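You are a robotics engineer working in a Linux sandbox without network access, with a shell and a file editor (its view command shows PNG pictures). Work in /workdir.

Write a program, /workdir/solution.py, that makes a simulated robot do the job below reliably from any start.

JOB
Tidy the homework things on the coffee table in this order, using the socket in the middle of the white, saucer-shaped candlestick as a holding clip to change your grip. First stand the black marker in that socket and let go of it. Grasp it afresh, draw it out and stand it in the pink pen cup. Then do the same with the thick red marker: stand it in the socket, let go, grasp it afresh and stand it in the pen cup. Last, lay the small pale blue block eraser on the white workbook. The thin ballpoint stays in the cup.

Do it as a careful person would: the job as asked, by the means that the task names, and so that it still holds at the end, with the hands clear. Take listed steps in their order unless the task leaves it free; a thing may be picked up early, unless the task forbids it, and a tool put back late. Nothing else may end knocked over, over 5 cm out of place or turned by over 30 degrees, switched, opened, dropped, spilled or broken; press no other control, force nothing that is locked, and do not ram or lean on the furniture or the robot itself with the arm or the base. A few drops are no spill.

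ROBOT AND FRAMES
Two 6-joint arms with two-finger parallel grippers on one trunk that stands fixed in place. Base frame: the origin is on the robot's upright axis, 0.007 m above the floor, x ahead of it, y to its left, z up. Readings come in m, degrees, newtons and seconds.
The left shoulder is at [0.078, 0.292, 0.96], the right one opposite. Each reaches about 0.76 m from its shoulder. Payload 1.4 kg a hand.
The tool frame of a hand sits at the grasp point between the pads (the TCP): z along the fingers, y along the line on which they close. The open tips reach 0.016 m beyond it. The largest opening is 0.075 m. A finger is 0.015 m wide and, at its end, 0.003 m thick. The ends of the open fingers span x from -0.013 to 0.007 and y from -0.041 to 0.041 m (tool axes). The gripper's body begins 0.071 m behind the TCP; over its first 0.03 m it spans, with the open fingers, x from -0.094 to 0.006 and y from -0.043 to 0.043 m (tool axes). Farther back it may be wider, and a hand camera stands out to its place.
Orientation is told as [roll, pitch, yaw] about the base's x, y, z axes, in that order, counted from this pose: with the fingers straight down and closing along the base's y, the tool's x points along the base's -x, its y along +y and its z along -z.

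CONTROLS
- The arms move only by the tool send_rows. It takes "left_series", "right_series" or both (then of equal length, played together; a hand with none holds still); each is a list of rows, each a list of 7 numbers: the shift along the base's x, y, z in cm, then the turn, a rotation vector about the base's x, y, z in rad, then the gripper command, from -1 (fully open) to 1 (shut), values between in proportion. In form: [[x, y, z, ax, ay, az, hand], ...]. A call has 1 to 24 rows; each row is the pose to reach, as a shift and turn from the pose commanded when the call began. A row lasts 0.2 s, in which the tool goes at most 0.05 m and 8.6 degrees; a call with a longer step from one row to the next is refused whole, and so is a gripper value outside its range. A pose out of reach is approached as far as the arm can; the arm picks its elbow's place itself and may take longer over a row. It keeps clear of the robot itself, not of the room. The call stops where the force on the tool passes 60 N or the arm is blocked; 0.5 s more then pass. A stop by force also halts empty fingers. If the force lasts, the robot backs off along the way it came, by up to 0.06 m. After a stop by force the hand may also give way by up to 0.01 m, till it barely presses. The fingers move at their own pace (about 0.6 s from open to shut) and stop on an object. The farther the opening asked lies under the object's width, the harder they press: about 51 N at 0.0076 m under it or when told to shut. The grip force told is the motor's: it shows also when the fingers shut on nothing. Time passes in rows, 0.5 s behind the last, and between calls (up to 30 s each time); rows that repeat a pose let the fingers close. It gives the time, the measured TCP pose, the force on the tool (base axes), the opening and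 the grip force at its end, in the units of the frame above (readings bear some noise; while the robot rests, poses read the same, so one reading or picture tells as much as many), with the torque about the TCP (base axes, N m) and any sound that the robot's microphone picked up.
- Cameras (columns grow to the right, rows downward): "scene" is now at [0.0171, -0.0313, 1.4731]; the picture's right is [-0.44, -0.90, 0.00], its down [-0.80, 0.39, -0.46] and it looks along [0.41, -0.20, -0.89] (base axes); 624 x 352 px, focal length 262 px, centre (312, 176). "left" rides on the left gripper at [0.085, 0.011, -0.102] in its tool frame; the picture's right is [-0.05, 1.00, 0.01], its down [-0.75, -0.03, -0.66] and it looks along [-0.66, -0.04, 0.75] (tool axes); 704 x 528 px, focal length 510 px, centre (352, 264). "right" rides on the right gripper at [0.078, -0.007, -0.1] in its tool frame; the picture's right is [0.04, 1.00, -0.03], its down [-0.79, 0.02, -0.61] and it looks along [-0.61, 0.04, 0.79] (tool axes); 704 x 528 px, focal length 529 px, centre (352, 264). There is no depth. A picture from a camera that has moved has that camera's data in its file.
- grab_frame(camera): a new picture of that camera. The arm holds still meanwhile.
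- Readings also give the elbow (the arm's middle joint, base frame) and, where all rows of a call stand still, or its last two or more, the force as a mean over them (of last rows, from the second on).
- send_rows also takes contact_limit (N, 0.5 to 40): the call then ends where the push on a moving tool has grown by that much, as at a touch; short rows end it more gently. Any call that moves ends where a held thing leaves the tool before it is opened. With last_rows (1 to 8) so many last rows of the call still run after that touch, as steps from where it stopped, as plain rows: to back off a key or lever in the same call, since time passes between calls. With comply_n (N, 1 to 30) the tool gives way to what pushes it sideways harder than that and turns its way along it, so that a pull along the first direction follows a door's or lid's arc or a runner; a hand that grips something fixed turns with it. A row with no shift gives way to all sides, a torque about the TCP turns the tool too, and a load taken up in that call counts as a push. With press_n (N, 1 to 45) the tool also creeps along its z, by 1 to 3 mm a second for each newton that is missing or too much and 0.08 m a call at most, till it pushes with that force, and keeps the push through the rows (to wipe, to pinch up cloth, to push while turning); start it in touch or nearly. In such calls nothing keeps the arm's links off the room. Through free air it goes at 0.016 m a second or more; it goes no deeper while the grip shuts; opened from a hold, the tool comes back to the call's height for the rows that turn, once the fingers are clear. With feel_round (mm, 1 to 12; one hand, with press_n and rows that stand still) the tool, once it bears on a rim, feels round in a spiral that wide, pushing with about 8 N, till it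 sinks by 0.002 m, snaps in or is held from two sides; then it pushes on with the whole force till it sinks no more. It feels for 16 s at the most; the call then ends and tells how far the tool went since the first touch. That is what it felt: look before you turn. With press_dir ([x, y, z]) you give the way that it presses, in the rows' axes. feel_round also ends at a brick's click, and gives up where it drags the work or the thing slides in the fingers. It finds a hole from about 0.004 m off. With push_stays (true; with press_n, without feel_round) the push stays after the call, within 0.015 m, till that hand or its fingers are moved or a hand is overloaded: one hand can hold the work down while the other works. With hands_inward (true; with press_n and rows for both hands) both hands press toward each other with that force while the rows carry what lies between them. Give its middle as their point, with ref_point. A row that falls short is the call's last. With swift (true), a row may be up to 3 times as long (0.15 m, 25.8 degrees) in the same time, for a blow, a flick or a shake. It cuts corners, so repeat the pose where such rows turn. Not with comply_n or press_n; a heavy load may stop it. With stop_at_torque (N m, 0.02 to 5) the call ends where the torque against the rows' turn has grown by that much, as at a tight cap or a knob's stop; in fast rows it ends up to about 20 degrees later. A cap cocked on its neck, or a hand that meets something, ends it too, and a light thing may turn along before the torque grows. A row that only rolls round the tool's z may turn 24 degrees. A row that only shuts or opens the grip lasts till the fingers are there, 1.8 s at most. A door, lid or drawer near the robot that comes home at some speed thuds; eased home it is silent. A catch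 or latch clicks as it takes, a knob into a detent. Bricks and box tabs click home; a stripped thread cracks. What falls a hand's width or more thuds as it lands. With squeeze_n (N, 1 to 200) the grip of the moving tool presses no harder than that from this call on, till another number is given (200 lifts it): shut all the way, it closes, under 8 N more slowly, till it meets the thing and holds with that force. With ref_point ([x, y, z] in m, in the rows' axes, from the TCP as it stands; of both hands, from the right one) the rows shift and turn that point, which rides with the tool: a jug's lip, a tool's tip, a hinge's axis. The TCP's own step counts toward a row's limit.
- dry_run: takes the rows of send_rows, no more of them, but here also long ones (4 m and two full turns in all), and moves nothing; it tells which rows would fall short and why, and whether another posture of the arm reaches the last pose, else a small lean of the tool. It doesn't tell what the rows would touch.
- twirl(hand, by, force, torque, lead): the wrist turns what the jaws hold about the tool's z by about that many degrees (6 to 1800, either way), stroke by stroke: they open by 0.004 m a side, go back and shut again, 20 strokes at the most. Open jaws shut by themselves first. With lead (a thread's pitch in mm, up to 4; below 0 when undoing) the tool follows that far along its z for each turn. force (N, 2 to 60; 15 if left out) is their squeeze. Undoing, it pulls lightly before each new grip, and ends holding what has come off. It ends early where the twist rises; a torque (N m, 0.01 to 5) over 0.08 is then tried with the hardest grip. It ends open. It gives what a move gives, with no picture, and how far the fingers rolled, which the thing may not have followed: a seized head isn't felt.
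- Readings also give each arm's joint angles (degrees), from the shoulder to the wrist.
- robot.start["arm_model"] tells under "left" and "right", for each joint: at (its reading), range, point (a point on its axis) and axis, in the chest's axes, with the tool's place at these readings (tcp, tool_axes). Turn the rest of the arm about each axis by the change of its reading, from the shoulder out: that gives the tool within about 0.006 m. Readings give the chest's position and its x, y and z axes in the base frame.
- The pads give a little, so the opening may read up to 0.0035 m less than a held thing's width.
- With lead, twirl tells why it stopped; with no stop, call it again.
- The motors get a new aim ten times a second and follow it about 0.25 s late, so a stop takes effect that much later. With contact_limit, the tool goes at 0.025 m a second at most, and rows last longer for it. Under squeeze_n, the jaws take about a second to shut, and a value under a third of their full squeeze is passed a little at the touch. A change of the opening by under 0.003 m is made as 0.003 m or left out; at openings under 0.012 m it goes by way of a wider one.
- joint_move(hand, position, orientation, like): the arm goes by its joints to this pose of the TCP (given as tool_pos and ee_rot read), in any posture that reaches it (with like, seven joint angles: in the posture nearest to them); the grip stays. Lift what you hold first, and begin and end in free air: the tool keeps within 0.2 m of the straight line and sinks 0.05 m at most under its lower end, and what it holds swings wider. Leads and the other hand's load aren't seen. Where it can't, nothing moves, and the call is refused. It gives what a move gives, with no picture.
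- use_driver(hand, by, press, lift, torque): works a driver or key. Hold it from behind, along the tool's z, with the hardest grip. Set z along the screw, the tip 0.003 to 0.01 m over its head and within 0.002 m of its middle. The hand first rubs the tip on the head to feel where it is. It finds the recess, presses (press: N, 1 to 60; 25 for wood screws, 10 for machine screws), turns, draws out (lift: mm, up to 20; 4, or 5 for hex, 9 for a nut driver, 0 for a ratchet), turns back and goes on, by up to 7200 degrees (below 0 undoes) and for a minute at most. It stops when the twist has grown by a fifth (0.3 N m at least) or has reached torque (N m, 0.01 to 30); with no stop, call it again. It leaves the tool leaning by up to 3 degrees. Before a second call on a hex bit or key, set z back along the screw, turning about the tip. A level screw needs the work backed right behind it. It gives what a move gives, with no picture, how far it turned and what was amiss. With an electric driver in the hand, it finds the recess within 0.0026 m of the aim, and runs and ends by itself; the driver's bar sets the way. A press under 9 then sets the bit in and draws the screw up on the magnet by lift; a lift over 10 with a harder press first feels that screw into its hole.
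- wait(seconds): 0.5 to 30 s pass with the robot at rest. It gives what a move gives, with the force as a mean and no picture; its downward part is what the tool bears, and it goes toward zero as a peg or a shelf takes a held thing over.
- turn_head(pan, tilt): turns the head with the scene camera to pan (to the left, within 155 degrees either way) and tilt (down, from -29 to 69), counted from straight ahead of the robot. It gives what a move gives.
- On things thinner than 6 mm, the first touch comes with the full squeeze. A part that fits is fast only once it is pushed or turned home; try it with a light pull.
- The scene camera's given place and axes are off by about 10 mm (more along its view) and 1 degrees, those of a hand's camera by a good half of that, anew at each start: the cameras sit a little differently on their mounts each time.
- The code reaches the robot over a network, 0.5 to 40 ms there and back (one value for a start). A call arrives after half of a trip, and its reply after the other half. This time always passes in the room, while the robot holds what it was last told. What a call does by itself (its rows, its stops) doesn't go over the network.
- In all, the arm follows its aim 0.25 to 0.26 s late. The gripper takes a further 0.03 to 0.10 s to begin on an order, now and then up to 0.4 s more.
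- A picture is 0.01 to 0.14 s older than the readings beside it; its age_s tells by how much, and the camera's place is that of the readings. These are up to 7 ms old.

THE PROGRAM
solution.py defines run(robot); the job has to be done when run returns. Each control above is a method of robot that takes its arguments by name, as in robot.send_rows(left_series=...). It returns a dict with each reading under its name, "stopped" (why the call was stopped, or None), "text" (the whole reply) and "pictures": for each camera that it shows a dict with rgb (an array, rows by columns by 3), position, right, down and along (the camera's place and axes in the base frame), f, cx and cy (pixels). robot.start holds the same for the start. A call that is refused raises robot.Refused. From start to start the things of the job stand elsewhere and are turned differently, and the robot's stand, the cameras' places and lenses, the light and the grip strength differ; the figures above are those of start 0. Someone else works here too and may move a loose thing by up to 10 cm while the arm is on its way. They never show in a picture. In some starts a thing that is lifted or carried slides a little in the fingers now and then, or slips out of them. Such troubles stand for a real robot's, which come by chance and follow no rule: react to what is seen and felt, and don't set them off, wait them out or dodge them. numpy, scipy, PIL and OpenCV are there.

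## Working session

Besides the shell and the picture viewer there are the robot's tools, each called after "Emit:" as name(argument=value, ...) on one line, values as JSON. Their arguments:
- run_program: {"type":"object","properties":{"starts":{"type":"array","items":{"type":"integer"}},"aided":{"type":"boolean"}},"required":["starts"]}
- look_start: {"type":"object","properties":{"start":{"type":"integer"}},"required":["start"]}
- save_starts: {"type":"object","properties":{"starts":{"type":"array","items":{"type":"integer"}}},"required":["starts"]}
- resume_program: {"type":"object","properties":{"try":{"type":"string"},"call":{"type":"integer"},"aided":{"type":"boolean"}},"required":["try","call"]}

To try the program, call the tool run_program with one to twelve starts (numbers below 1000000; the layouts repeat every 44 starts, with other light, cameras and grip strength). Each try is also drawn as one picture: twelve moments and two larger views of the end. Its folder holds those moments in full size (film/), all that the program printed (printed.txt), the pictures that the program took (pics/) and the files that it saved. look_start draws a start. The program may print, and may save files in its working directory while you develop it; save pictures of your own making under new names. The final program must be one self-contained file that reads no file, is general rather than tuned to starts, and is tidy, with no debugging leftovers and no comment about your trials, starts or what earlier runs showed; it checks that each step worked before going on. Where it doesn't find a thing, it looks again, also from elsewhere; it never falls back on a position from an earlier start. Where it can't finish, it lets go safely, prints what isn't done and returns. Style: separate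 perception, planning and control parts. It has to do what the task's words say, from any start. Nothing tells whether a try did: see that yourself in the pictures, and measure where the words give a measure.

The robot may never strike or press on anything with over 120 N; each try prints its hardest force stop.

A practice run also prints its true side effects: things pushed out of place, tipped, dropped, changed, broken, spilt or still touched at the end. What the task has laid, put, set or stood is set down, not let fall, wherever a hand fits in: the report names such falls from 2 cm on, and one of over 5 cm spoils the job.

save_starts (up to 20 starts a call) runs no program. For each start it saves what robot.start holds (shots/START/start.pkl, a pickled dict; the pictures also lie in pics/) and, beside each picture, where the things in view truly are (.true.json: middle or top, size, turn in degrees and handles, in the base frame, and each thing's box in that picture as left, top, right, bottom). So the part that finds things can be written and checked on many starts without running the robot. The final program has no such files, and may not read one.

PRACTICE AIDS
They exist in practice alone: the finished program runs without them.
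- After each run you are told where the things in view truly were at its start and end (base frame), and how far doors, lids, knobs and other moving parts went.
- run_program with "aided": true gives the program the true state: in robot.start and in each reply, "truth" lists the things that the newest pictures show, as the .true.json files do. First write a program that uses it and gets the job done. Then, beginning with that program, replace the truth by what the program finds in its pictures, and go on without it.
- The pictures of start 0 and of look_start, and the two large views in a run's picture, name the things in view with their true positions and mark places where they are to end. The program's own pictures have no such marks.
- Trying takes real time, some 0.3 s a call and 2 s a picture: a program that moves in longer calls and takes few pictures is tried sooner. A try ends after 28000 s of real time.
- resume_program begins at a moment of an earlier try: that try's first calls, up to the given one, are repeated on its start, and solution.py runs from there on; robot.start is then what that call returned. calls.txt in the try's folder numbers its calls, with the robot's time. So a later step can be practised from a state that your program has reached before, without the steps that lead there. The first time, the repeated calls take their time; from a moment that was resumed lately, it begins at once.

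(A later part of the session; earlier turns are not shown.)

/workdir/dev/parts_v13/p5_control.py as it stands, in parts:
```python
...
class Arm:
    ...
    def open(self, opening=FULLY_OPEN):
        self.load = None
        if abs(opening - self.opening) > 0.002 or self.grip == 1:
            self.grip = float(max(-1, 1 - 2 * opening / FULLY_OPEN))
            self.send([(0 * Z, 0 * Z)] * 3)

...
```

```bash
cd /workdir/dev && cat sheet.py && python3 sheet.py 060_6346 060_6360 && ls ../runs/060_start6346 ../runs/060_start6346/film; cat ../runs/060_start6346/printed.txt
```

```text
# per run: the second picture after each long series of moves (a marker set down and let go)
import os,sys
from PIL import Image, ImageDraw
rows=[]
for run in sys.argv[1:]:
    d='/workdir/runs/%s_start%s'%tuple(run.split('_'))
    L=[l.split() for l in open(d+'/calls.txt')]
    pics=sorted(p for p in os.listdir(d+'/pics') if p.endswith('.png'))[3:]
    idx=[int(l[0]) for l in L if l[3]=='grab_frame']
    sel=[pics[k+1] for k in range(1,len(idx)-1) if idx[k]-idx[k-1]>=19]
    rows.append((run,d,sel[-6:]+[pics[-1]]))
W,H=264,198
im=Image.new('RGB',(W*max(len(r[2]) for r in rows),H*len(rows)));D=ImageDraw.Draw(im)
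for j,(run,d,sel) in enumerate(rows):
    for i,p in enumerate(sel):
        im.paste(Image.open(d+'/pics/'+p).resize((W,H),Image.LANCZOS),(i*W,j*H));D.text((i*W+2,j*H+2),run+' '+p[:3],fill='yellow')
im.save('/workdir/dev/m.png')
../runs/060_start6346:
calls.txt
film
film.png
pics
printed.txt
solution.py

../runs/060_start6346/film:
00_0s.png
01_24s.png
02_68s.png
03_96s.png
04_123s.png
05_157s.png
06_225s.png
07_266s.png
08_329s.png
09_389s.png
10_542s.png
11_613s.png
Trying again: the eraser is not seen where it was.
```

View /workdir/runs/060_start6346/film.png

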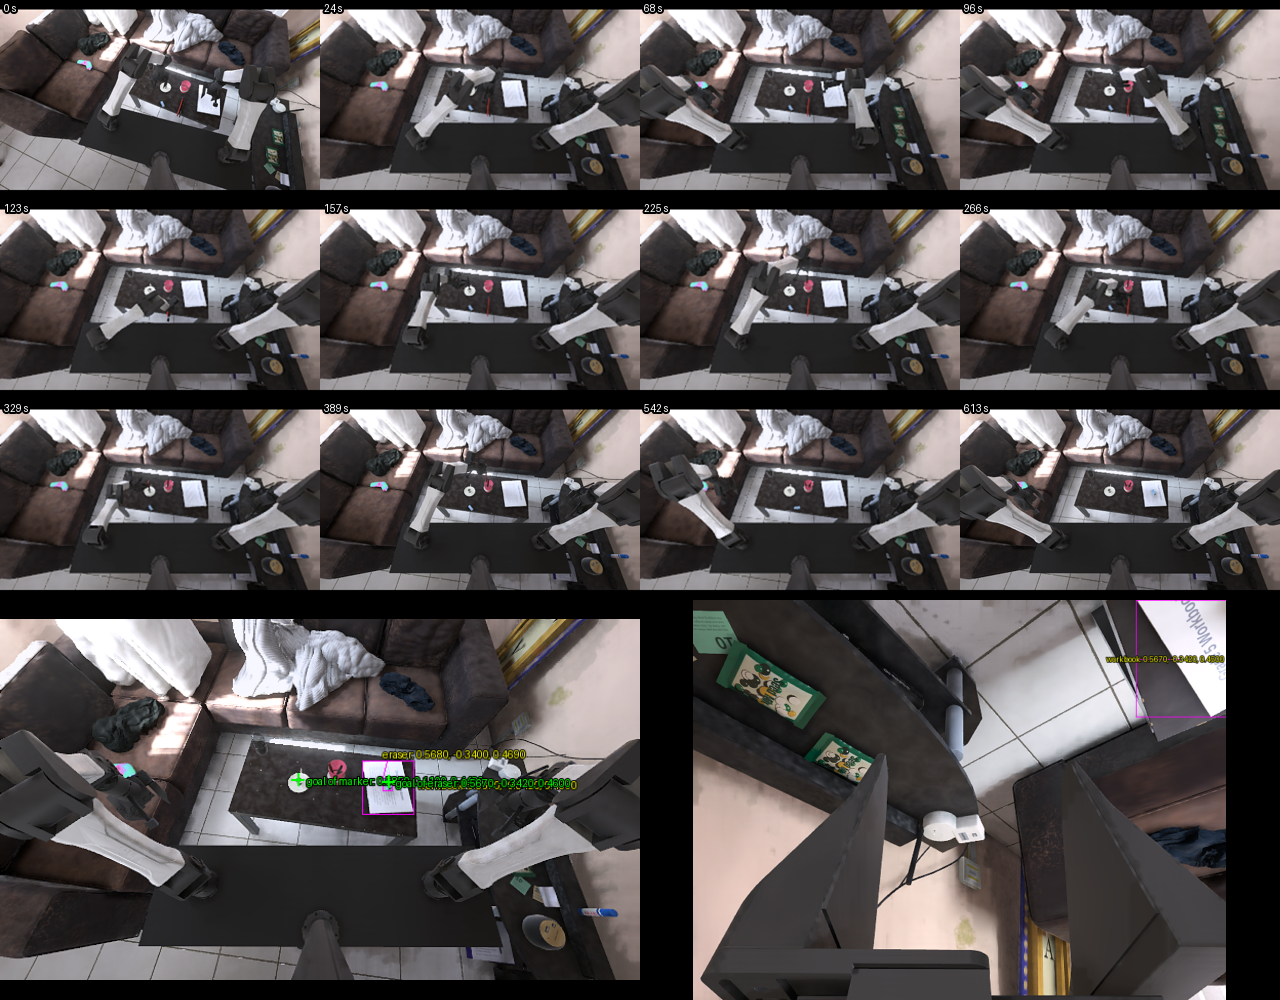

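```bash
cd /workdir/dev && python3 sheet.py 060_6346 060_6360 058_5918 047_5053 047_5026
```

```text
(no output)
```

View /workdir/dev/m.png

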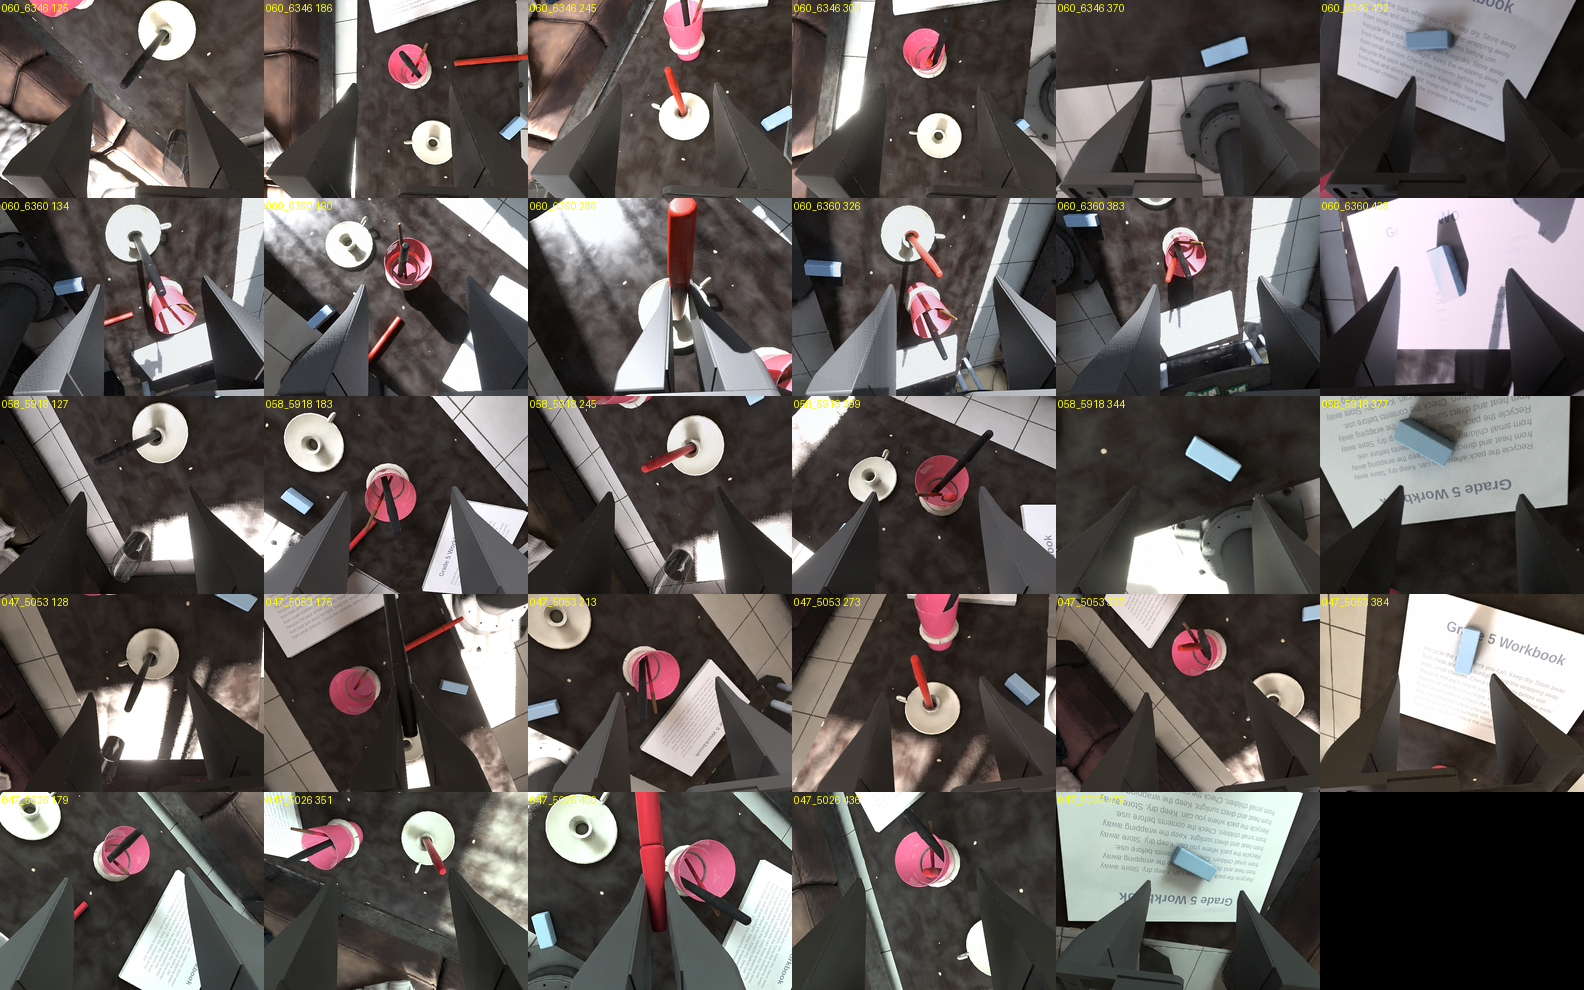

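```bash
cd /workdir/dev && python3 - <<'E'
from PIL import Image
import glob
ps=[glob.glob('/workdir/runs/060_start6346/pics/%03d_*.png'%k)[0] for k in (303,304,305)]
im=Image.new('RGB',(704*2,528))
for i,p in enumerate(ps[:2]): im.paste(Image.open(p),(704*i,0))
im.save('m.png')
E
```

```text
Traceback (most recent call last):
  File "<stdin>", line 3, in <module>
IndexError: list index out of range
```

View /workdir/dev/m.png

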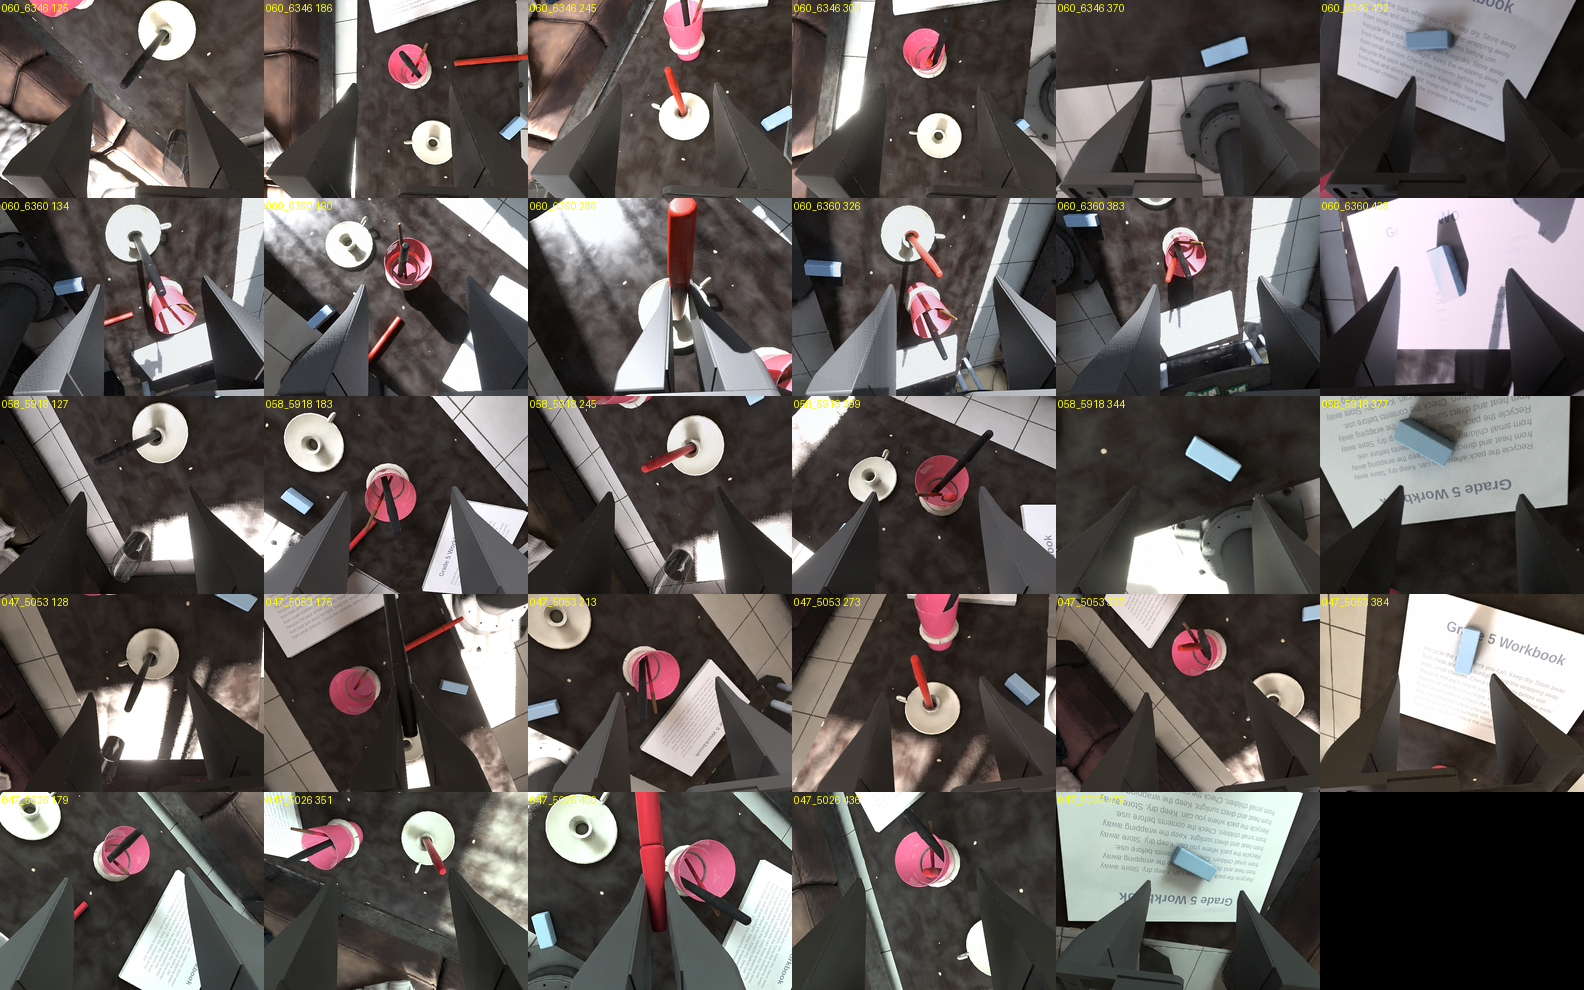

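```bash
cd /workdir/dev && ls ../runs/060_start6346/pics | grep png | awk -F_ '$1>=298 && $1<=320' ; python3 - <<'E'
from PIL import Image
import glob
ps=sorted(p for p in glob.glob('/workdir/runs/060_start6346/pics/3[01]*.png'))[:4]
print(ps)
im=Image.new('RGB',(600*2,450*2))
for i,p in enumerate(ps): im.paste(Image.open(p).resize((600,450)),(600*(i%2),450*(i//2)))
im.save('m.png')
E
```

```text
302_left.png
304_left.png
310_right.png
316_left.png
['/workdir/runs/060_start6346/pics/302_left.png', '/workdir/runs/060_start6346/pics/304_left.png', '/workdir/runs/060_start6346/pics/310_right.png', '/workdir/runs/060_start6346/pics/316_left.png']
```

View /workdir/dev/m.png

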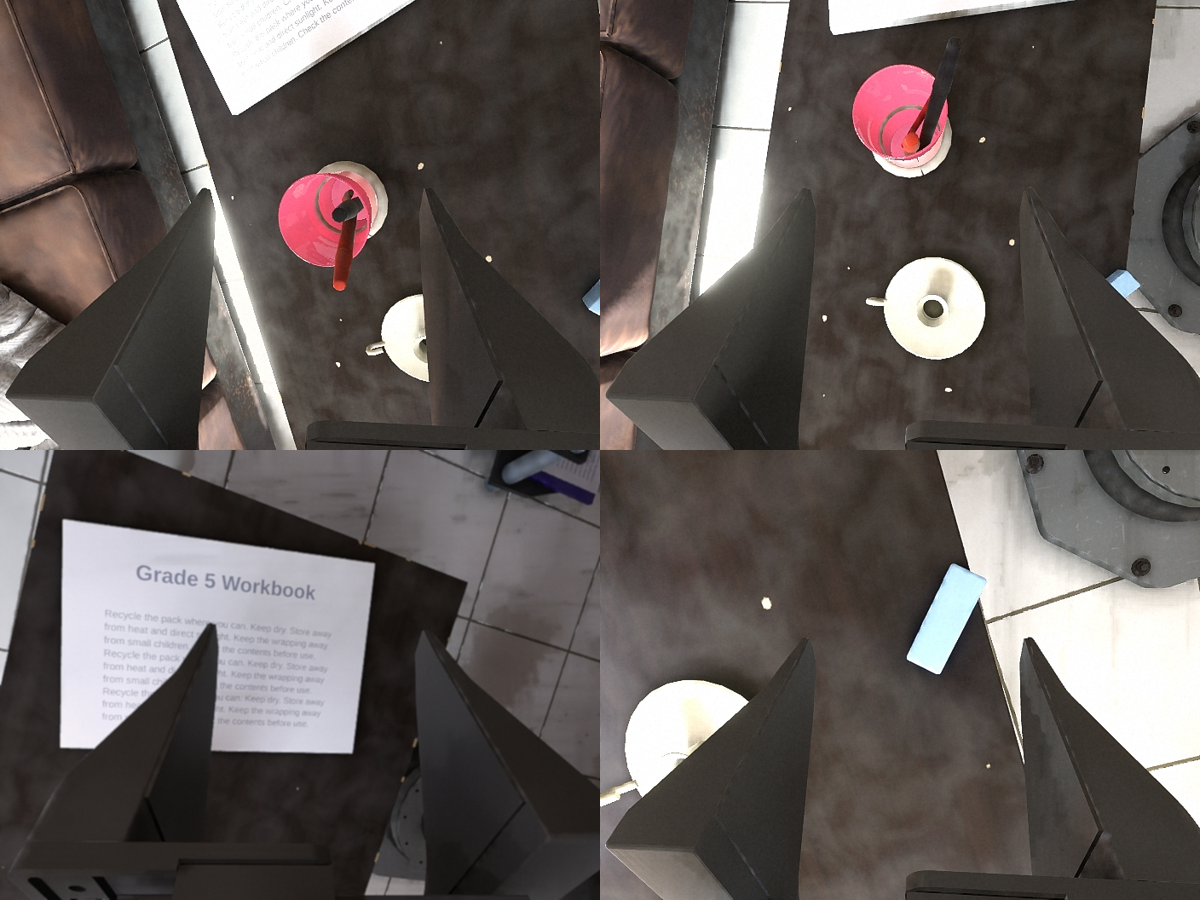

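Emit:
run_program(starts=[6369,6370,6371,6372,6374,6375,6376,6377,6378])

```text
start 6369: the program ran to its end; ended at 468 s after 291 calls; force stops 0; side effects: none; picture: runs/061_start6369/film.png
truly, at the start (base frame, m): marker middle [0.274, -0.345, 0.452], turned -131.0 degrees; white candlestick top [0.535, -0.265, 0.449], turned -41.0 degrees; marker middle [0.279, -0.32, 0.452], turned -131.0 degrees; eraser middle [0.358, -0.185, 0.456], turned -147.0 degrees; workbook middle [0.311, -0.667, 0.451], turned -125.0 degrees; ballpoint pen middle [0.45, -0.396, 0.531], turned 37.0 degrees; pen cup middle [0.463, -0.411, 0.507], turned 38.0 degrees; coffee table middle [0.45, -0.377, 0.226], turned -132.0 degrees; enamel candlestick middle [0.544, -0.273, 0.461], turned -41.0 degrees
truly, at the end (base frame, m): marker middle [0.47, -0.406, 0.556], turned 15.0 degrees; white candlestick top [0.536, -0.264, 0.449], turned -41.0 degrees; marker middle [0.451, -0.419, 0.541], turned -117.0 degrees; eraser middle [0.311, -0.667, 0.47], turned 146.0 degrees; workbook middle [0.311, -0.667, 0.451], turned -125.0 degrees; ballpoint pen middle [0.449, -0.398, 0.531], turned 35.0 degrees; pen cup middle [0.463, -0.411, 0.507], turned 38.0 degrees

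start 6370: the program ran to its end; ended at 748 s after 426 calls; force stops 0; side effects: none; picture: runs/061_start6370/film.png
truly, at the start (base frame, m): marker middle [0.254, 0.019, 0.435], turned -97.0 degrees; white candlestick top [0.422, 0.228, 0.432], turned -7.0 degrees; marker middle [0.248, -0.004, 0.435], turned -97.0 degrees; eraser middle [0.318, 0.21, 0.44], turned 125.0 degrees; workbook middle [0.496, -0.219, 0.434], turned 70.0 degrees; ballpoint pen middle [0.443, 0.065, 0.514], turned -97.0 degrees; pen cup middle [0.423, 0.067, 0.49], turned -97.0 degrees; enamel candlestick middle [0.434, 0.227, 0.444], turned -7.0 degrees; coffee table middle [0.414, 0.088, 0.215], turned -98.0 degrees; glass middle [0.618, 0.436, 0.492], turned -97.0 degrees
truly, at the end (base frame, m): marker middle [0.421, 0.08, 0.539], turned 14.0 degrees; white candlestick top [0.422, 0.228, 0.432], turned -7.0 degrees; marker middle [0.425, 0.058, 0.524], turned 95.0 degrees; eraser middle [0.484, -0.217, 0.454], turned 0.0 degrees; workbook middle [0.496, -0.219, 0.434], turned 70.0 degrees
Trying again: the red marker is not seen where it was.

start 6371: the program ran to its end; ended at 596 s after 346 calls; force stops 0; side effects: none; picture: runs/061_start6371/film.png
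truly, at the start (base frame, m): marker middle [0.393, 0.025, 0.451], turned -96.0 degrees; white candlestick top [0.563, 0.238, 0.449], turned -6.0 degrees; marker middle [0.383, 0.049, 0.451], turned -96.0 degrees; eraser middle [0.383, 0.206, 0.457], turned -52.0 degrees; workbook middle [0.545, -0.263, 0.45], turned -3.0 degrees; pen cup middle [0.58, 0.049, 0.506], turned 73.0 degrees; enamel candlestick middle [0.576, 0.237, 0.461], turned -6.0 degrees; coffee table middle [0.556, 0.098, 0.225], turned -98.0 degrees
truly, at the end (base frame, m): marker middle [0.581, 0.078, 0.554], turned -158.0 degrees; white candlestick top [0.564, 0.238, 0.449], turned -6.0 degrees; eraser middle [0.541, -0.262, 0.471], turned 167.0 degrees; workbook middle [0.545, -0.263, 0.45], turned -3.0 degrees; round speaker pairing button middle [0.199, -0.786, 0.484], slid to -0.0 (shut 0.0, open 0.002); round speaker power key middle [0.213, -0.817, 0.484], slid to -0.0 (shut 0.0, open 0.002)
truly, parts that move: round speaker pairing button slides from 0 (shut) to 2 (open) mm: -0 at the start, -0 to -0 on the way, -0 at the end; round speaker power key slides from 0 (shut) to 2 (open) mm: -0 at the start, -0 to -0 on the way, -0 at the end

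start 6372: the program ran to its end; ended at 598 s after 381 calls; force stops 0; side effects: none; picture: runs/061_start6372/film.png
truly, at the start (base frame, m): marker middle [0.323, 0.104, 0.44], turned -87.0 degrees; white candlestick top [0.455, 0.343, 0.437], turned 3.0 degrees; marker middle [0.31, 0.126, 0.44], turned -87.0 degrees; eraser middle [0.332, 0.169, 0.445], turned 97.0 degrees; workbook middle [0.554, -0.105, 0.439], turned 4.0 degrees; enamel candlestick middle [0.468, 0.344, 0.45], turned 3.0 degrees; ballpoint pen middle [0.504, 0.186, 0.519], turned -87.0 degrees; pen cup middle [0.485, 0.185, 0.495], turned -87.0 degrees; coffee table middle [0.472, 0.204, 0.213], turned -88.0 degrees; glass middle [0.616, 0.593, 0.497], turned -87.0 degrees
truly, at the end (base frame, m): marker middle [0.512, 0.177, 0.541], turned 38.0 degrees; white candlestick top [0.459, 0.339, 0.437], turned 3.0 degrees; marker middle [0.483, 0.196, 0.529], turned 79.0 degrees; eraser middle [0.563, -0.106, 0.459], turned -47.0 degrees; workbook middle [0.558, -0.103, 0.439], turned 4.0 degrees
Trying again: the black marker is not seen where it was.

start 6374: the program ran to its end; ended at 754 s after 522 calls; force stops 0; side effects: none; picture: runs/061_start6374/film.png
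truly, at the start (base frame, m): marker middle [0.273, 0.122, 0.449], turned -85.0 degrees; white candlestick top [0.406, 0.411, 0.447], turned 5.0 degrees; marker middle [0.263, 0.19, 0.449], turned -85.0 degrees; eraser middle [0.301, 0.33, 0.454], turned 116.0 degrees; workbook middle [0.553, 0.031, 0.449], turned -76.0 degrees; enamel candlestick middle [0.418, 0.412, 0.459], turned 5.0 degrees; ballpoint pen middle [0.458, 0.255, 0.528], turned -86.0 degrees; pen cup middle [0.439, 0.253, 0.504], turned -85.0 degrees; coffee table middle [0.425, 0.272, 0.22], turned -87.0 degrees; glass middle [0.563, 0.669, 0.507], turned -85.0 degrees
truly, at the end (base frame, m): marker middle [0.434, 0.262, 0.55], turned 32.0 degrees; white candlestick top [0.395, 0.411, 0.447], turned 1.0 degrees; eraser middle [0.556, 0.029, 0.468], turned 55.0 degrees; workbook middle [0.553, 0.031, 0.449], turned -76.0 degrees; enamel candlestick middle [0.407, 0.411, 0.459], turned 1.0 degrees; glass middle [0.563, 0.669, 0.507], turned -85.0 degrees; pen cup middle [0.436, 0.249, 0.504], turned -79.0 degrees
Trying again: the black marker comes down beside the socket.

start 6375: the program ran to its end; ended at 567 s after 343 calls; force stops 0; side effects: none; picture: runs/061_start6375/film.png
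truly, at the start (base frame, m): marker middle [0.44, -0.066, 0.433], turned -90.0 degrees; white candlestick top [0.581, 0.162, 0.431], turned 0.0 degrees; marker middle [0.436, -0.09, 0.433], turned -90.0 degrees; eraser middle [0.424, 0.009, 0.439], turned -19.0 degrees; workbook middle [0.608, -0.315, 0.433], turned -95.0 degrees; ballpoint pen middle [0.622, 0.003, 0.512], turned -90.0 degrees; pen cup middle [0.602, 0.002, 0.488], turned -90.0 degrees; enamel candlestick middle [0.593, 0.162, 0.443], turned 0.0 degrees; coffee table middle [0.59, 0.022, 0.214], turned -91.0 degrees
truly, at the end (base frame, m): marker middle [0.579, -0.005, 0.531], turned -48.0 degrees; white candlestick top [0.584, 0.159, 0.431], turned 1.0 degrees; marker middle [0.61, 0.014, 0.522], turned 4.0 degrees; eraser middle [0.617, -0.315, 0.453], turned -84.0 degrees; workbook middle [0.608, -0.315, 0.433], turned -95.0 degrees

start 6376: the program ran to its end; ended at 645 s after 396 calls; force stops 0; side effects: none; picture: runs/061_start6376/film.png
truly, at the start (base frame, m): marker middle [0.27, -0.009, 0.442], turned -94.0 degrees; white candlestick top [0.429, 0.208, 0.44], turned -4.0 degrees; marker middle [0.265, -0.033, 0.442], turned -94.0 degrees; eraser middle [0.331, 0.048, 0.447], turned -88.0 degrees; workbook middle [0.398, -0.292, 0.441], turned 1.0 degrees; enamel candlestick middle [0.441, 0.207, 0.452], turned -4.0 degrees; ballpoint pen middle [0.457, 0.046, 0.521], turned -95.0 degrees; pen cup middle [0.437, 0.047, 0.497], turned -94.0 degrees; glass middle [0.617, 0.425, 0.499], turned -94.0 degrees; coffee table middle [0.427, 0.067, 0.221], turned -96.0 degrees
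truly, at the end (base frame, m): marker middle [0.437, 0.037, 0.546], turned 160.0 degrees; white candlestick top [0.427, 0.208, 0.44], turned -4.0 degrees; pen cup top [0.437, 0.047, 0.438], turned -94.0 degrees; marker middle [0.436, 0.058, 0.531], turned 172.0 degrees; eraser middle [0.4, -0.291, 0.461], turned -149.0 degrees; workbook middle [0.398, -0.292, 0.441], turned 1.0 degrees

start 6377: the program ran to its end; ended at 593 s after 359 calls; force stops 0; side effects: none; picture: runs/061_start6377/film.png
truly, at the start (base frame, m): marker middle [0.46, -0.066, 0.448], turned -87.0 degrees; white candlestick top [0.601, 0.219, 0.445], turned 3.0 degrees; marker middle [0.452, 0.003, 0.448], turned -87.0 degrees; eraser middle [0.46, 0.078, 0.453], turned 103.0 degrees; workbook middle [0.654, -0.264, 0.447], turned 146.0 degrees; enamel candlestick middle [0.613, 0.22, 0.457], turned 3.0 degrees; pen cup middle [0.624, 0.045, 0.503], turned 140.0 degrees; coffee table middle [0.616, 0.08, 0.219], turned -89.0 degrees
truly, at the end (base frame, m): marker middle [0.605, 0.061, 0.546], turned 74.0 degrees; white candlestick top [0.598, 0.221, 0.445], turned 3.0 degrees; eraser middle [0.629, -0.246, 0.467], turned 76.0 degrees; workbook middle [0.654, -0.264, 0.447], turned 146.0 degrees

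start 6378: the program ran to its end; ended at 710 s after 409 calls; force stops 0; side effects: none; picture: runs/061_start6378/film.png
truly, at the start (base frame, m): marker middle [0.262, -0.211, 0.446], turned -94.0 degrees; white candlestick top [0.438, 0.055, 0.444], turned -4.0 degrees; marker middle [0.263, -0.142, 0.446], turned -94.0 degrees; eraser middle [0.367, -0.096, 0.451], turned -52.0 degrees; workbook middle [0.481, -0.451, 0.446], turned -35.0 degrees; ballpoint pen middle [0.463, -0.098, 0.525], turned -60.0 degrees; pen cup middle [0.447, -0.109, 0.501], turned -59.0 degrees; enamel candlestick middle [0.45, 0.054, 0.456], turned -4.0 degrees; coffee table middle [0.436, -0.085, 0.217], turned -96.0 degrees
truly, at the end (base frame, m): marker middle [0.453, -0.12, 0.55], turned 84.0 degrees; white candlestick top [0.438, 0.056, 0.444], turned -4.0 degrees; pen cup top [0.447, -0.109, 0.443], turned -59.0 degrees; marker middle [0.462, -0.09, 0.534], turned 160.0 degrees; eraser middle [0.487, -0.453, 0.465], turned -105.0 degrees; workbook middle [0.487, -0.454, 0.446], turned -35.0 degrees
Trying again: the eraser slipped out of the fingers.
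```

```bash
cd /workdir/dev && python3 sheet.py 061_6371 061_6374 061_6377 061_6378 && cat seq.py
```

```text
import os,sys,glob
d=glob.glob('/workdir/runs/%s_start%s'%tuple(sys.argv[1].split('_')))[0]
L=[l.split() for l in open(d+'/calls.txt')]
pics=sorted(p for p in os.listdir(d+'/pics') if p.endswith('.png'))
if len(sys.argv)>2:
    from PIL import Image
    ns=[p for n in sys.argv[2:] for p in pics if p.startswith('%03d_'%int(n))]
    w=2 if len(ns)<=4 else 3; s=(704,528) if len(ns)<=2 else (528,396)
    im=Image.new('RGB',(s[0]*w,s[1]*((len(ns)+w-1)//w)))
    for i,n in enumerate(ns): im.paste(Image.open(d+'/pics/'+n).resize(s),((i%w)*s[0],(i//w)*s[1]))
    im.save('/workdir/dev/m.png'); sys.exit()
k=3;out=[];t0=0
for l in L:
    t=float(l[1])
    if l[3]=='grab_frame':
        out.append('[%s %s]'%(l[0],pics[k][:5])); k+=1
    else: out.append('.' if t-t0<1.05 else '%.0f'%(t-t0))
    t0=t
print(''.join(out))
```

View /workdir/dev/m.png

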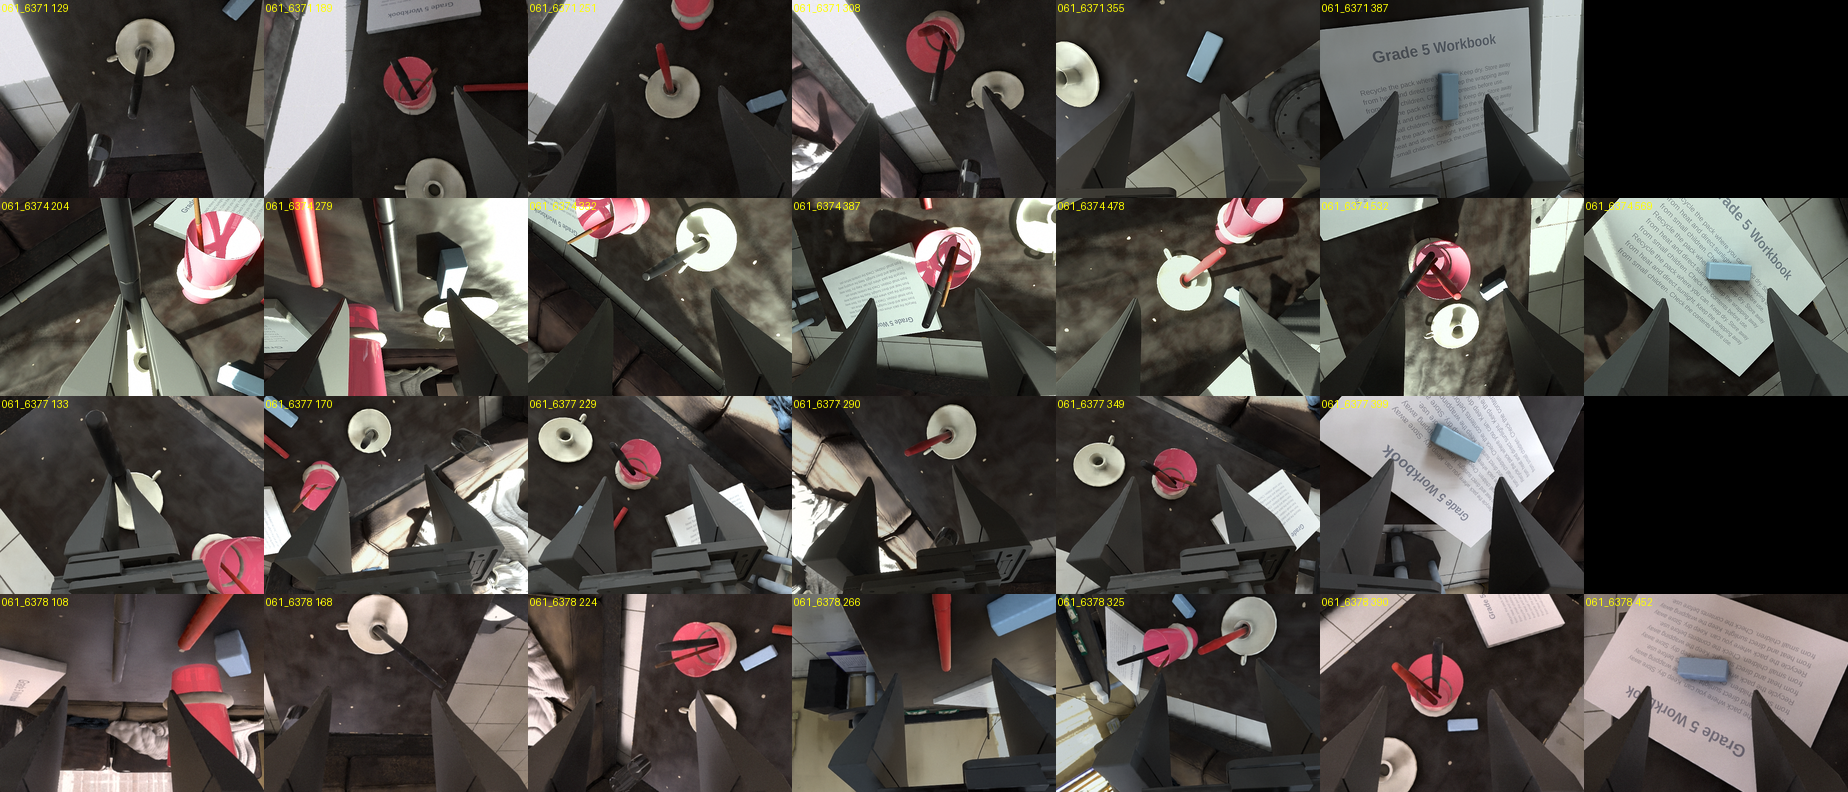

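```bash
cd /workdir/dev && python3 - <<'E'
from PIL import Image
import glob,os
def two(run,n):
    ps=sorted(glob.glob('/workdir/runs/%s/pics/*.png'%run))
    i=[k for k,p in enumerate(ps) if os.path.basename(p).startswith('%03d_'%n)][0]
    return ps[i-1:i+1]
ps=two('061_start6371',308)+two('061_start6377',349)
im=Image.new('RGB',(600*2,450*2))
for i,p in enumerate(ps): im.paste(Image.open(p).resize((600,450)),(600*(i%2),450*(i//2)))
im.save('m.png')
E
python3 seq.py 061_6374
```

```text
5231[5 007_s]3[7 009_l]62[10 013_l]4[12 016_l]4[14 018_l]55.[18 024_l]4[20 026_l]5[22 029_l]41[25 033_s]4[27 035_l]4[29 038_l]6[31 041_l]3[33 043_l]3[35 046_l]5[37 048_l]4[39 051_l]6[41 054_l]21111....[51 065_l]21264[57 073_l]2[59 075_l]2[61 078_l]3[63 080_l]31[66 084_l]51[69 087_l]511....21[79 099_l]11....21[88 109_l]111....21[98 120_l]11....2211[109 132_l]111.......1....211[128 153_l]111......1.....211[147 174_l]111.......1....211[166 194_l]11...211[175 204_l]111....21[185 215_l]111...211[195 225_l]11.......1....21[212 244_l]11.......1....26211......1225[242 276_l]7[244 279_l]11111....[254 289_l]31262[260 296_l]2[262 298_l]2[264 300_l]3[266 302_l]31[269 305_l]51[272 309_l]51......1......2224[292 330_l]3[294 332_l]4[296 334_l]2[298 336_l]5[300 339_l]6[302 341_l]12114111123[314 354_l]2[316 356_l]2[318 358_l]211.................12113[344 385_l]3[346 387_l]6[348 389_l]10[350 392_l]11111.....[361 403_l]312311.......1225[379 422_l]6[381 424_l]21111....[391 435_l]31262[397 441_l]2[399 443_l]3[401 445_l]3[403 447_l]31[406 450_l]41[409 454_l]511.......1.....2224[430 476_l]5[432 478_l]4[434 480_l]3[436 482_l]4[438 484_l]6[440 486_l]12113111122[452 499_l]2[454 501_l]2[456 503_l]311..................1214[482 530_l]3[484 532_l]6[486 534_l]6[488 536_l]5[490 538_l]21111....3126.[505 554_s]21.....1215.[518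 567_l]3[520 569_l]63
```

View /workdir/dev/m.png

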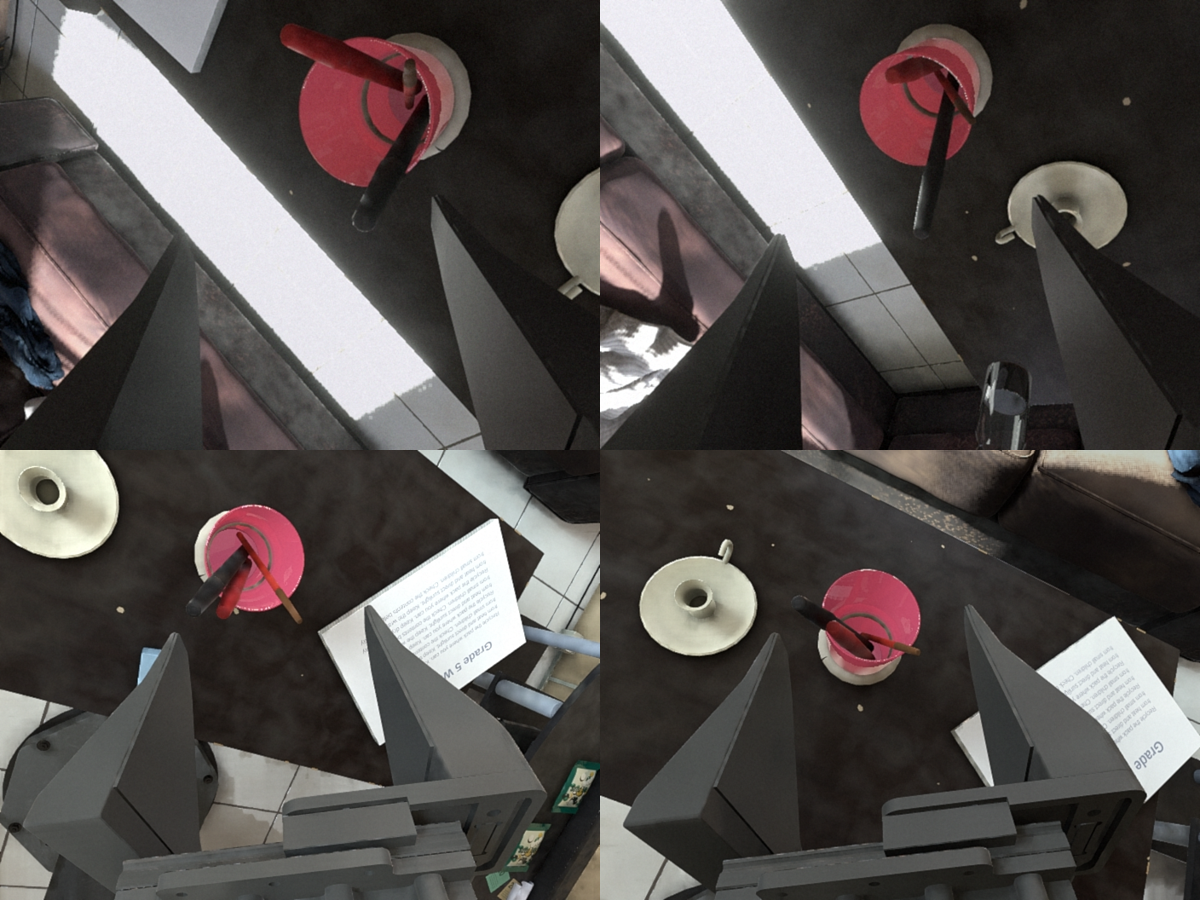

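Emit:
run_program(starts=[6380,6381,6382,6383,6385,6386,6387,6388,6389])

```text
start 6380: the program ran to its end; ended at 564 s after 318 calls; force stops 0; side effects: none; picture: runs/062_start6380/film.png
truly, at the start (base frame, m): marker middle [0.348, -0.032, 0.421], turned -89.0 degrees; white candlestick top [0.485, 0.196, 0.419], turned 1.0 degrees; marker middle [0.345, -0.057, 0.421], turned -89.0 degrees; eraser middle [0.364, 0.125, 0.427], turned -179.0 degrees; workbook middle [0.501, -0.283, 0.421], turned -35.0 degrees; ballpoint pen middle [0.497, 0.015, 0.5], turned 113.0 degrees; pen cup middle [0.515, 0.023, 0.476], turned 114.0 degrees; enamel candlestick middle [0.498, 0.196, 0.431], turned 1.0 degrees; coffee table middle [0.496, 0.056, 0.204], turned -91.0 degrees
truly, at the end (base frame, m): marker middle [0.514, 0.035, 0.525], turned 34.0 degrees; white candlestick top [0.486, 0.197, 0.419], turned 1.0 degrees; marker middle [0.502, 0.024, 0.51], turned -150.0 degrees; eraser middle [0.509, -0.286, 0.441], turned 134.0 degrees; workbook middle [0.508, -0.285, 0.421], turned -34.0 degrees

start 6381: the program ran to its end; ended at 903 s after 583 calls; force stops 0; side effects: pen cup tipped; pen cup was pushed out of place; cup pen1 was pushed out of place; picture: runs/062_start6381/film.png
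truly, at the start (base frame, m): marker middle [0.292, -0.146, 0.448], turned -84.0 degrees; white candlestick top [0.416, 0.093, 0.446], turned 16.0 degrees; marker middle [0.277, -0.124, 0.448], turned -84.0 degrees; eraser middle [0.321, 0.049, 0.453], turned -20.0 degrees; workbook middle [0.541, -0.413, 0.448], turned 17.0 degrees; ballpoint pen middle [0.43, -0.046, 0.527], turned -11.0 degrees; pen cup middle [0.427, -0.066, 0.503], turned -11.0 degrees; enamel candlestick middle [0.428, 0.097, 0.458], turned 16.0 degrees; coffee table middle [0.436, -0.039, 0.221], turned -86.0 degrees; glass middle [0.565, 0.357, 0.506], turned -84.0 degrees
truly, at the end (base frame, m): marker middle [0.482, -0.21, 0.457], turned 26.0 degrees; white candlestick top [0.423, 0.101, 0.446], turned 15.0 degrees; pen cup top [0.441, -0.108, 0.487], turned 29.0 degrees; marker middle [0.514, -0.218, 0.455], turned 34.0 degrees; eraser middle [0.541, -0.413, 0.467], turned -93.0 degrees; workbook middle [0.542, -0.413, 0.448], turned 17.0 degrees
Trying again: the black marker slipped out of the fingers.
Trying again: the black marker slipped out of the fingers.
Trying again: the eraser is not seen where it was.

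start 6382: the program ran to its end; ended at 573 s after 346 calls; force stops 0; side effects: none; picture: runs/062_start6382/film.png
truly, at the start (base frame, m): marker middle [0.399, -0.133, 0.461], turned -92.0 degrees; white candlestick top [0.563, 0.141, 0.459], turned -2.0 degrees; marker middle [0.396, -0.063, 0.461], turned -92.0 degrees; eraser middle [0.424, 0.029, 0.467], turned 142.0 degrees; workbook middle [0.615, -0.333, 0.46], turned 170.0 degrees; enamel candlestick middle [0.576, 0.14, 0.471], turned -2.0 degrees; ballpoint pen middle [0.601, -0.042, 0.54], turned -75.0 degrees; pen cup middle [0.582, -0.048, 0.516], turned -74.0 degrees; coffee table middle [0.567, 0.001, 0.231], turned -93.0 degrees
truly, at the end (base frame, m): marker middle [0.579, -0.033, 0.565], turned -54.0 degrees; white candlestick top [0.565, 0.142, 0.459], turned -2.0 degrees; pen cup top [0.582, -0.048, 0.457], turned -74.0 degrees; marker middle [0.592, -0.056, 0.55], turned 126.0 degrees; eraser middle [0.618, -0.338, 0.481], turned 79.0 degrees; workbook middle [0.616, -0.333, 0.46], turned 170.0 degrees

start 6383: the program ran to its end; ended at 496 s after 338 calls; force stops 0; side effects: none; picture: runs/062_start6383/film.png
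truly, at the start (base frame, m): marker middle [0.298, -0.235, 0.438], turned -94.0 degrees; white candlestick top [0.48, -0.031, 0.436], turned 114.0 degrees; marker middle [0.287, -0.211, 0.438], turned -94.0 degrees; eraser middle [0.341, -0.133, 0.444], turned -115.0 degrees; workbook middle [0.402, -0.484, 0.438], turned -14.0 degrees; ballpoint pen middle [0.494, -0.168, 0.518], turned -138.0 degrees; pen cup middle [0.48, -0.154, 0.494], turned -137.0 degrees; enamel candlestick middle [0.475, -0.019, 0.448], turned 114.0 degrees; coffee table middle [0.456, -0.155, 0.215], turned -95.0 degrees
truly, at the end (base frame, m): marker middle [0.472, -0.166, 0.543], turned 37.0 degrees; white candlestick top [0.477, -0.033, 0.436], turned 114.0 degrees; marker middle [0.489, -0.148, 0.528], turned 5.0 degrees; eraser middle [0.402, -0.486, 0.458], turned 176.0 degrees; workbook middle [0.402, -0.484, 0.438], turned -14.0 degrees

start 6385: the program ran to its end; ended at 575 s after 341 calls; force stops 0; side effects: none; picture: runs/062_start6385/film.png
truly, at the start (base frame, m): marker middle [0.325, 0.062, 0.429], turned -88.0 degrees; white candlestick top [0.457, 0.294, 0.427], turned 2.0 degrees; marker middle [0.323, 0.038, 0.429], turned -88.0 degrees; eraser middle [0.354, 0.241, 0.434], turned -16.0 degrees; workbook middle [0.49, -0.188, 0.428], turned -149.0 degrees; ballpoint pen middle [0.503, 0.137, 0.508], turned -88.0 degrees; pen cup middle [0.484, 0.135, 0.484], turned -88.0 degrees; enamel candlestick middle [0.469, 0.294, 0.439], turned 2.0 degrees; coffee table middle [0.471, 0.154, 0.211], turned -89.0 degrees; glass middle [0.617, 0.527, 0.486], turned -88.0 degrees
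truly, at the end (base frame, m): marker middle [0.483, 0.123, 0.533], turned 149.0 degrees; white candlestick top [0.458, 0.294, 0.427], turned 2.0 degrees; marker middle [0.485, 0.148, 0.518], turned 151.0 degrees; eraser middle [0.49, -0.188, 0.448], turned -79.0 degrees; workbook middle [0.49, -0.188, 0.428], turned -149.0 degrees

start 6386: the program ran to its end; ended at 536 s after 309 calls; force stops 0; side effects: none; picture: runs/062_start6386/film.png
truly, at the start (base frame, m): marker middle [0.316, -0.034, 0.455], turned -90.0 degrees; white candlestick top [0.472, 0.246, 0.453], turned 0.0 degrees; marker middle [0.311, 0.036, 0.455], turned -90.0 degrees; eraser middle [0.385, 0.084, 0.461], turned -73.0 degrees; workbook middle [0.577, -0.269, 0.455], turned 173.0 degrees; ballpoint pen middle [0.518, 0.095, 0.534], turned -40.0 degrees; enamel candlestick middle [0.484, 0.246, 0.465], turned 0.0 degrees; pen cup middle [0.506, 0.079, 0.51], turned -39.0 degrees; coffee table middle [0.48, 0.106, 0.223], turned -91.0 degrees; glass middle [0.651, 0.497, 0.513], turned -90.0 degrees
truly, at the end (base frame, m): marker middle [0.534, 0.074, 0.557], turned 173.0 degrees; white candlestick top [0.474, 0.246, 0.453], turned 1.0 degrees; marker middle [0.501, 0.089, 0.544], turned 52.0 degrees; eraser middle [0.58, -0.271, 0.475], turned -117.0 degrees; workbook middle [0.578, -0.269, 0.455], turned 173.0 degrees; round speaker pairing button middle [0.181, -0.813, 0.476], slid to -0.0 (shut 0.0, open 0.002)
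truly, parts that move: round speaker pairing button slides from 0 (shut) to 2 (open) mm: -0 at the start, -0 to -0 on the way, -0 at the end

start 6387: the program ran to its end; ended at 781 s after 476 calls; force stops 0; side effects: none; picture: runs/062_start6387/film.png
truly, at the start (base frame, m): marker middle [0.247, -0.076, 0.418], turned -92.0 degrees; white candlestick top [0.393, 0.144, 0.416], turned -2.0 degrees; marker middle [0.243, -0.101, 0.418], turned -92.0 degrees; workbook middle [0.424, -0.359, 0.418], turned -8.0 degrees; ballpoint pen middle [0.425, -0.032, 0.498], turned -83.0 degrees; pen cup middle [0.406, -0.035, 0.474], turned -82.0 degrees; enamel candlestick middle [0.406, 0.144, 0.428], turned -2.0 degrees; glass middle [0.567, 0.361, 0.476], turned -92.0 degrees; coffee table middle [0.397, 0.004, 0.203], turned -93.0 degrees
truly, at the end (base frame, m): marker middle [0.411, -0.022, 0.522], turned 159.0 degrees; white candlestick top [0.39, 0.145, 0.416], turned -2.0 degrees; pen cup top [0.406, -0.035, 0.415], turned -82.0 degrees; marker middle [0.412, -0.044, 0.507], turned -95.0 degrees; eraser middle [0.423, -0.358, 0.438], turned 61.0 degrees; workbook middle [0.424, -0.359, 0.418], turned -8.0 degrees
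Trying again: the black marker is not seen where it was.

start 6388: the program ran to its end; ended at 580 s after 349 calls; force stops 0; side effects: none; picture: runs/062_start6388/film.png
truly, at the start (base frame, m): marker middle [0.413, -0.077, 0.427], turned -89.0 degrees; white candlestick top [0.549, 0.15, 0.424], turned 1.0 degrees; marker middle [0.41, -0.102, 0.427], turned -89.0 degrees; eraser middle [0.426, 0.057, 0.433], turned -45.0 degrees; workbook middle [0.566, -0.33, 0.426], turned 39.0 degrees; ballpoint pen middle [0.597, -0.031, 0.506], turned -89.0 degrees; pen cup middle [0.577, -0.032, 0.482], turned -88.0 degrees; enamel candlestick middle [0.561, 0.151, 0.437], turned 1.0 degrees; coffee table middle [0.559, 0.01, 0.211], turned -91.0 degrees
truly, at the end (base frame, m): marker middle [0.55, -0.039, 0.528], turned 107.0 degrees; white candlestick top [0.55, 0.15, 0.424], turned 1.0 degrees; marker middle [0.581, -0.017, 0.516], turned -2.0 degrees; eraser middle [0.57, -0.33, 0.447], turned -92.0 degrees; workbook middle [0.566, -0.33, 0.426], turned 39.0 degrees

start 6389: the program ran to its end; ended at 570 s after 353 calls; force stops 0; side effects: none; picture: runs/062_start6389/film.png
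truly, at the start (base frame, m): marker middle [0.342, -0.01, 0.452], turned -84.0 degrees; white candlestick top [0.462, 0.235, 0.449], turned 6.0 degrees; marker middle [0.327, 0.011, 0.452], turned -84.0 degrees; eraser middle [0.333, 0.092, 0.457], turned -158.0 degrees; workbook middle [0.562, -0.246, 0.451], turned 161.0 degrees; ballpoint pen middle [0.519, 0.082, 0.531], turned -84.0 degrees; pen cup middle [0.499, 0.079, 0.507], turned -84.0 degrees; enamel candlestick middle [0.474, 0.237, 0.461], turned 6.0 degrees; coffee table middle [0.485, 0.097, 0.225], turned -85.0 degrees
truly, at the end (base frame, m): marker middle [0.497, 0.067, 0.556], turned -127.0 degrees; white candlestick top [0.465, 0.239, 0.449], turned 6.0 degrees; marker middle [0.498, 0.09, 0.541], turned -163.0 degrees; eraser middle [0.563, -0.245, 0.471], turned 131.0 degrees; workbook middle [0.563, -0.246, 0.451], turned 161.0 degrees
```

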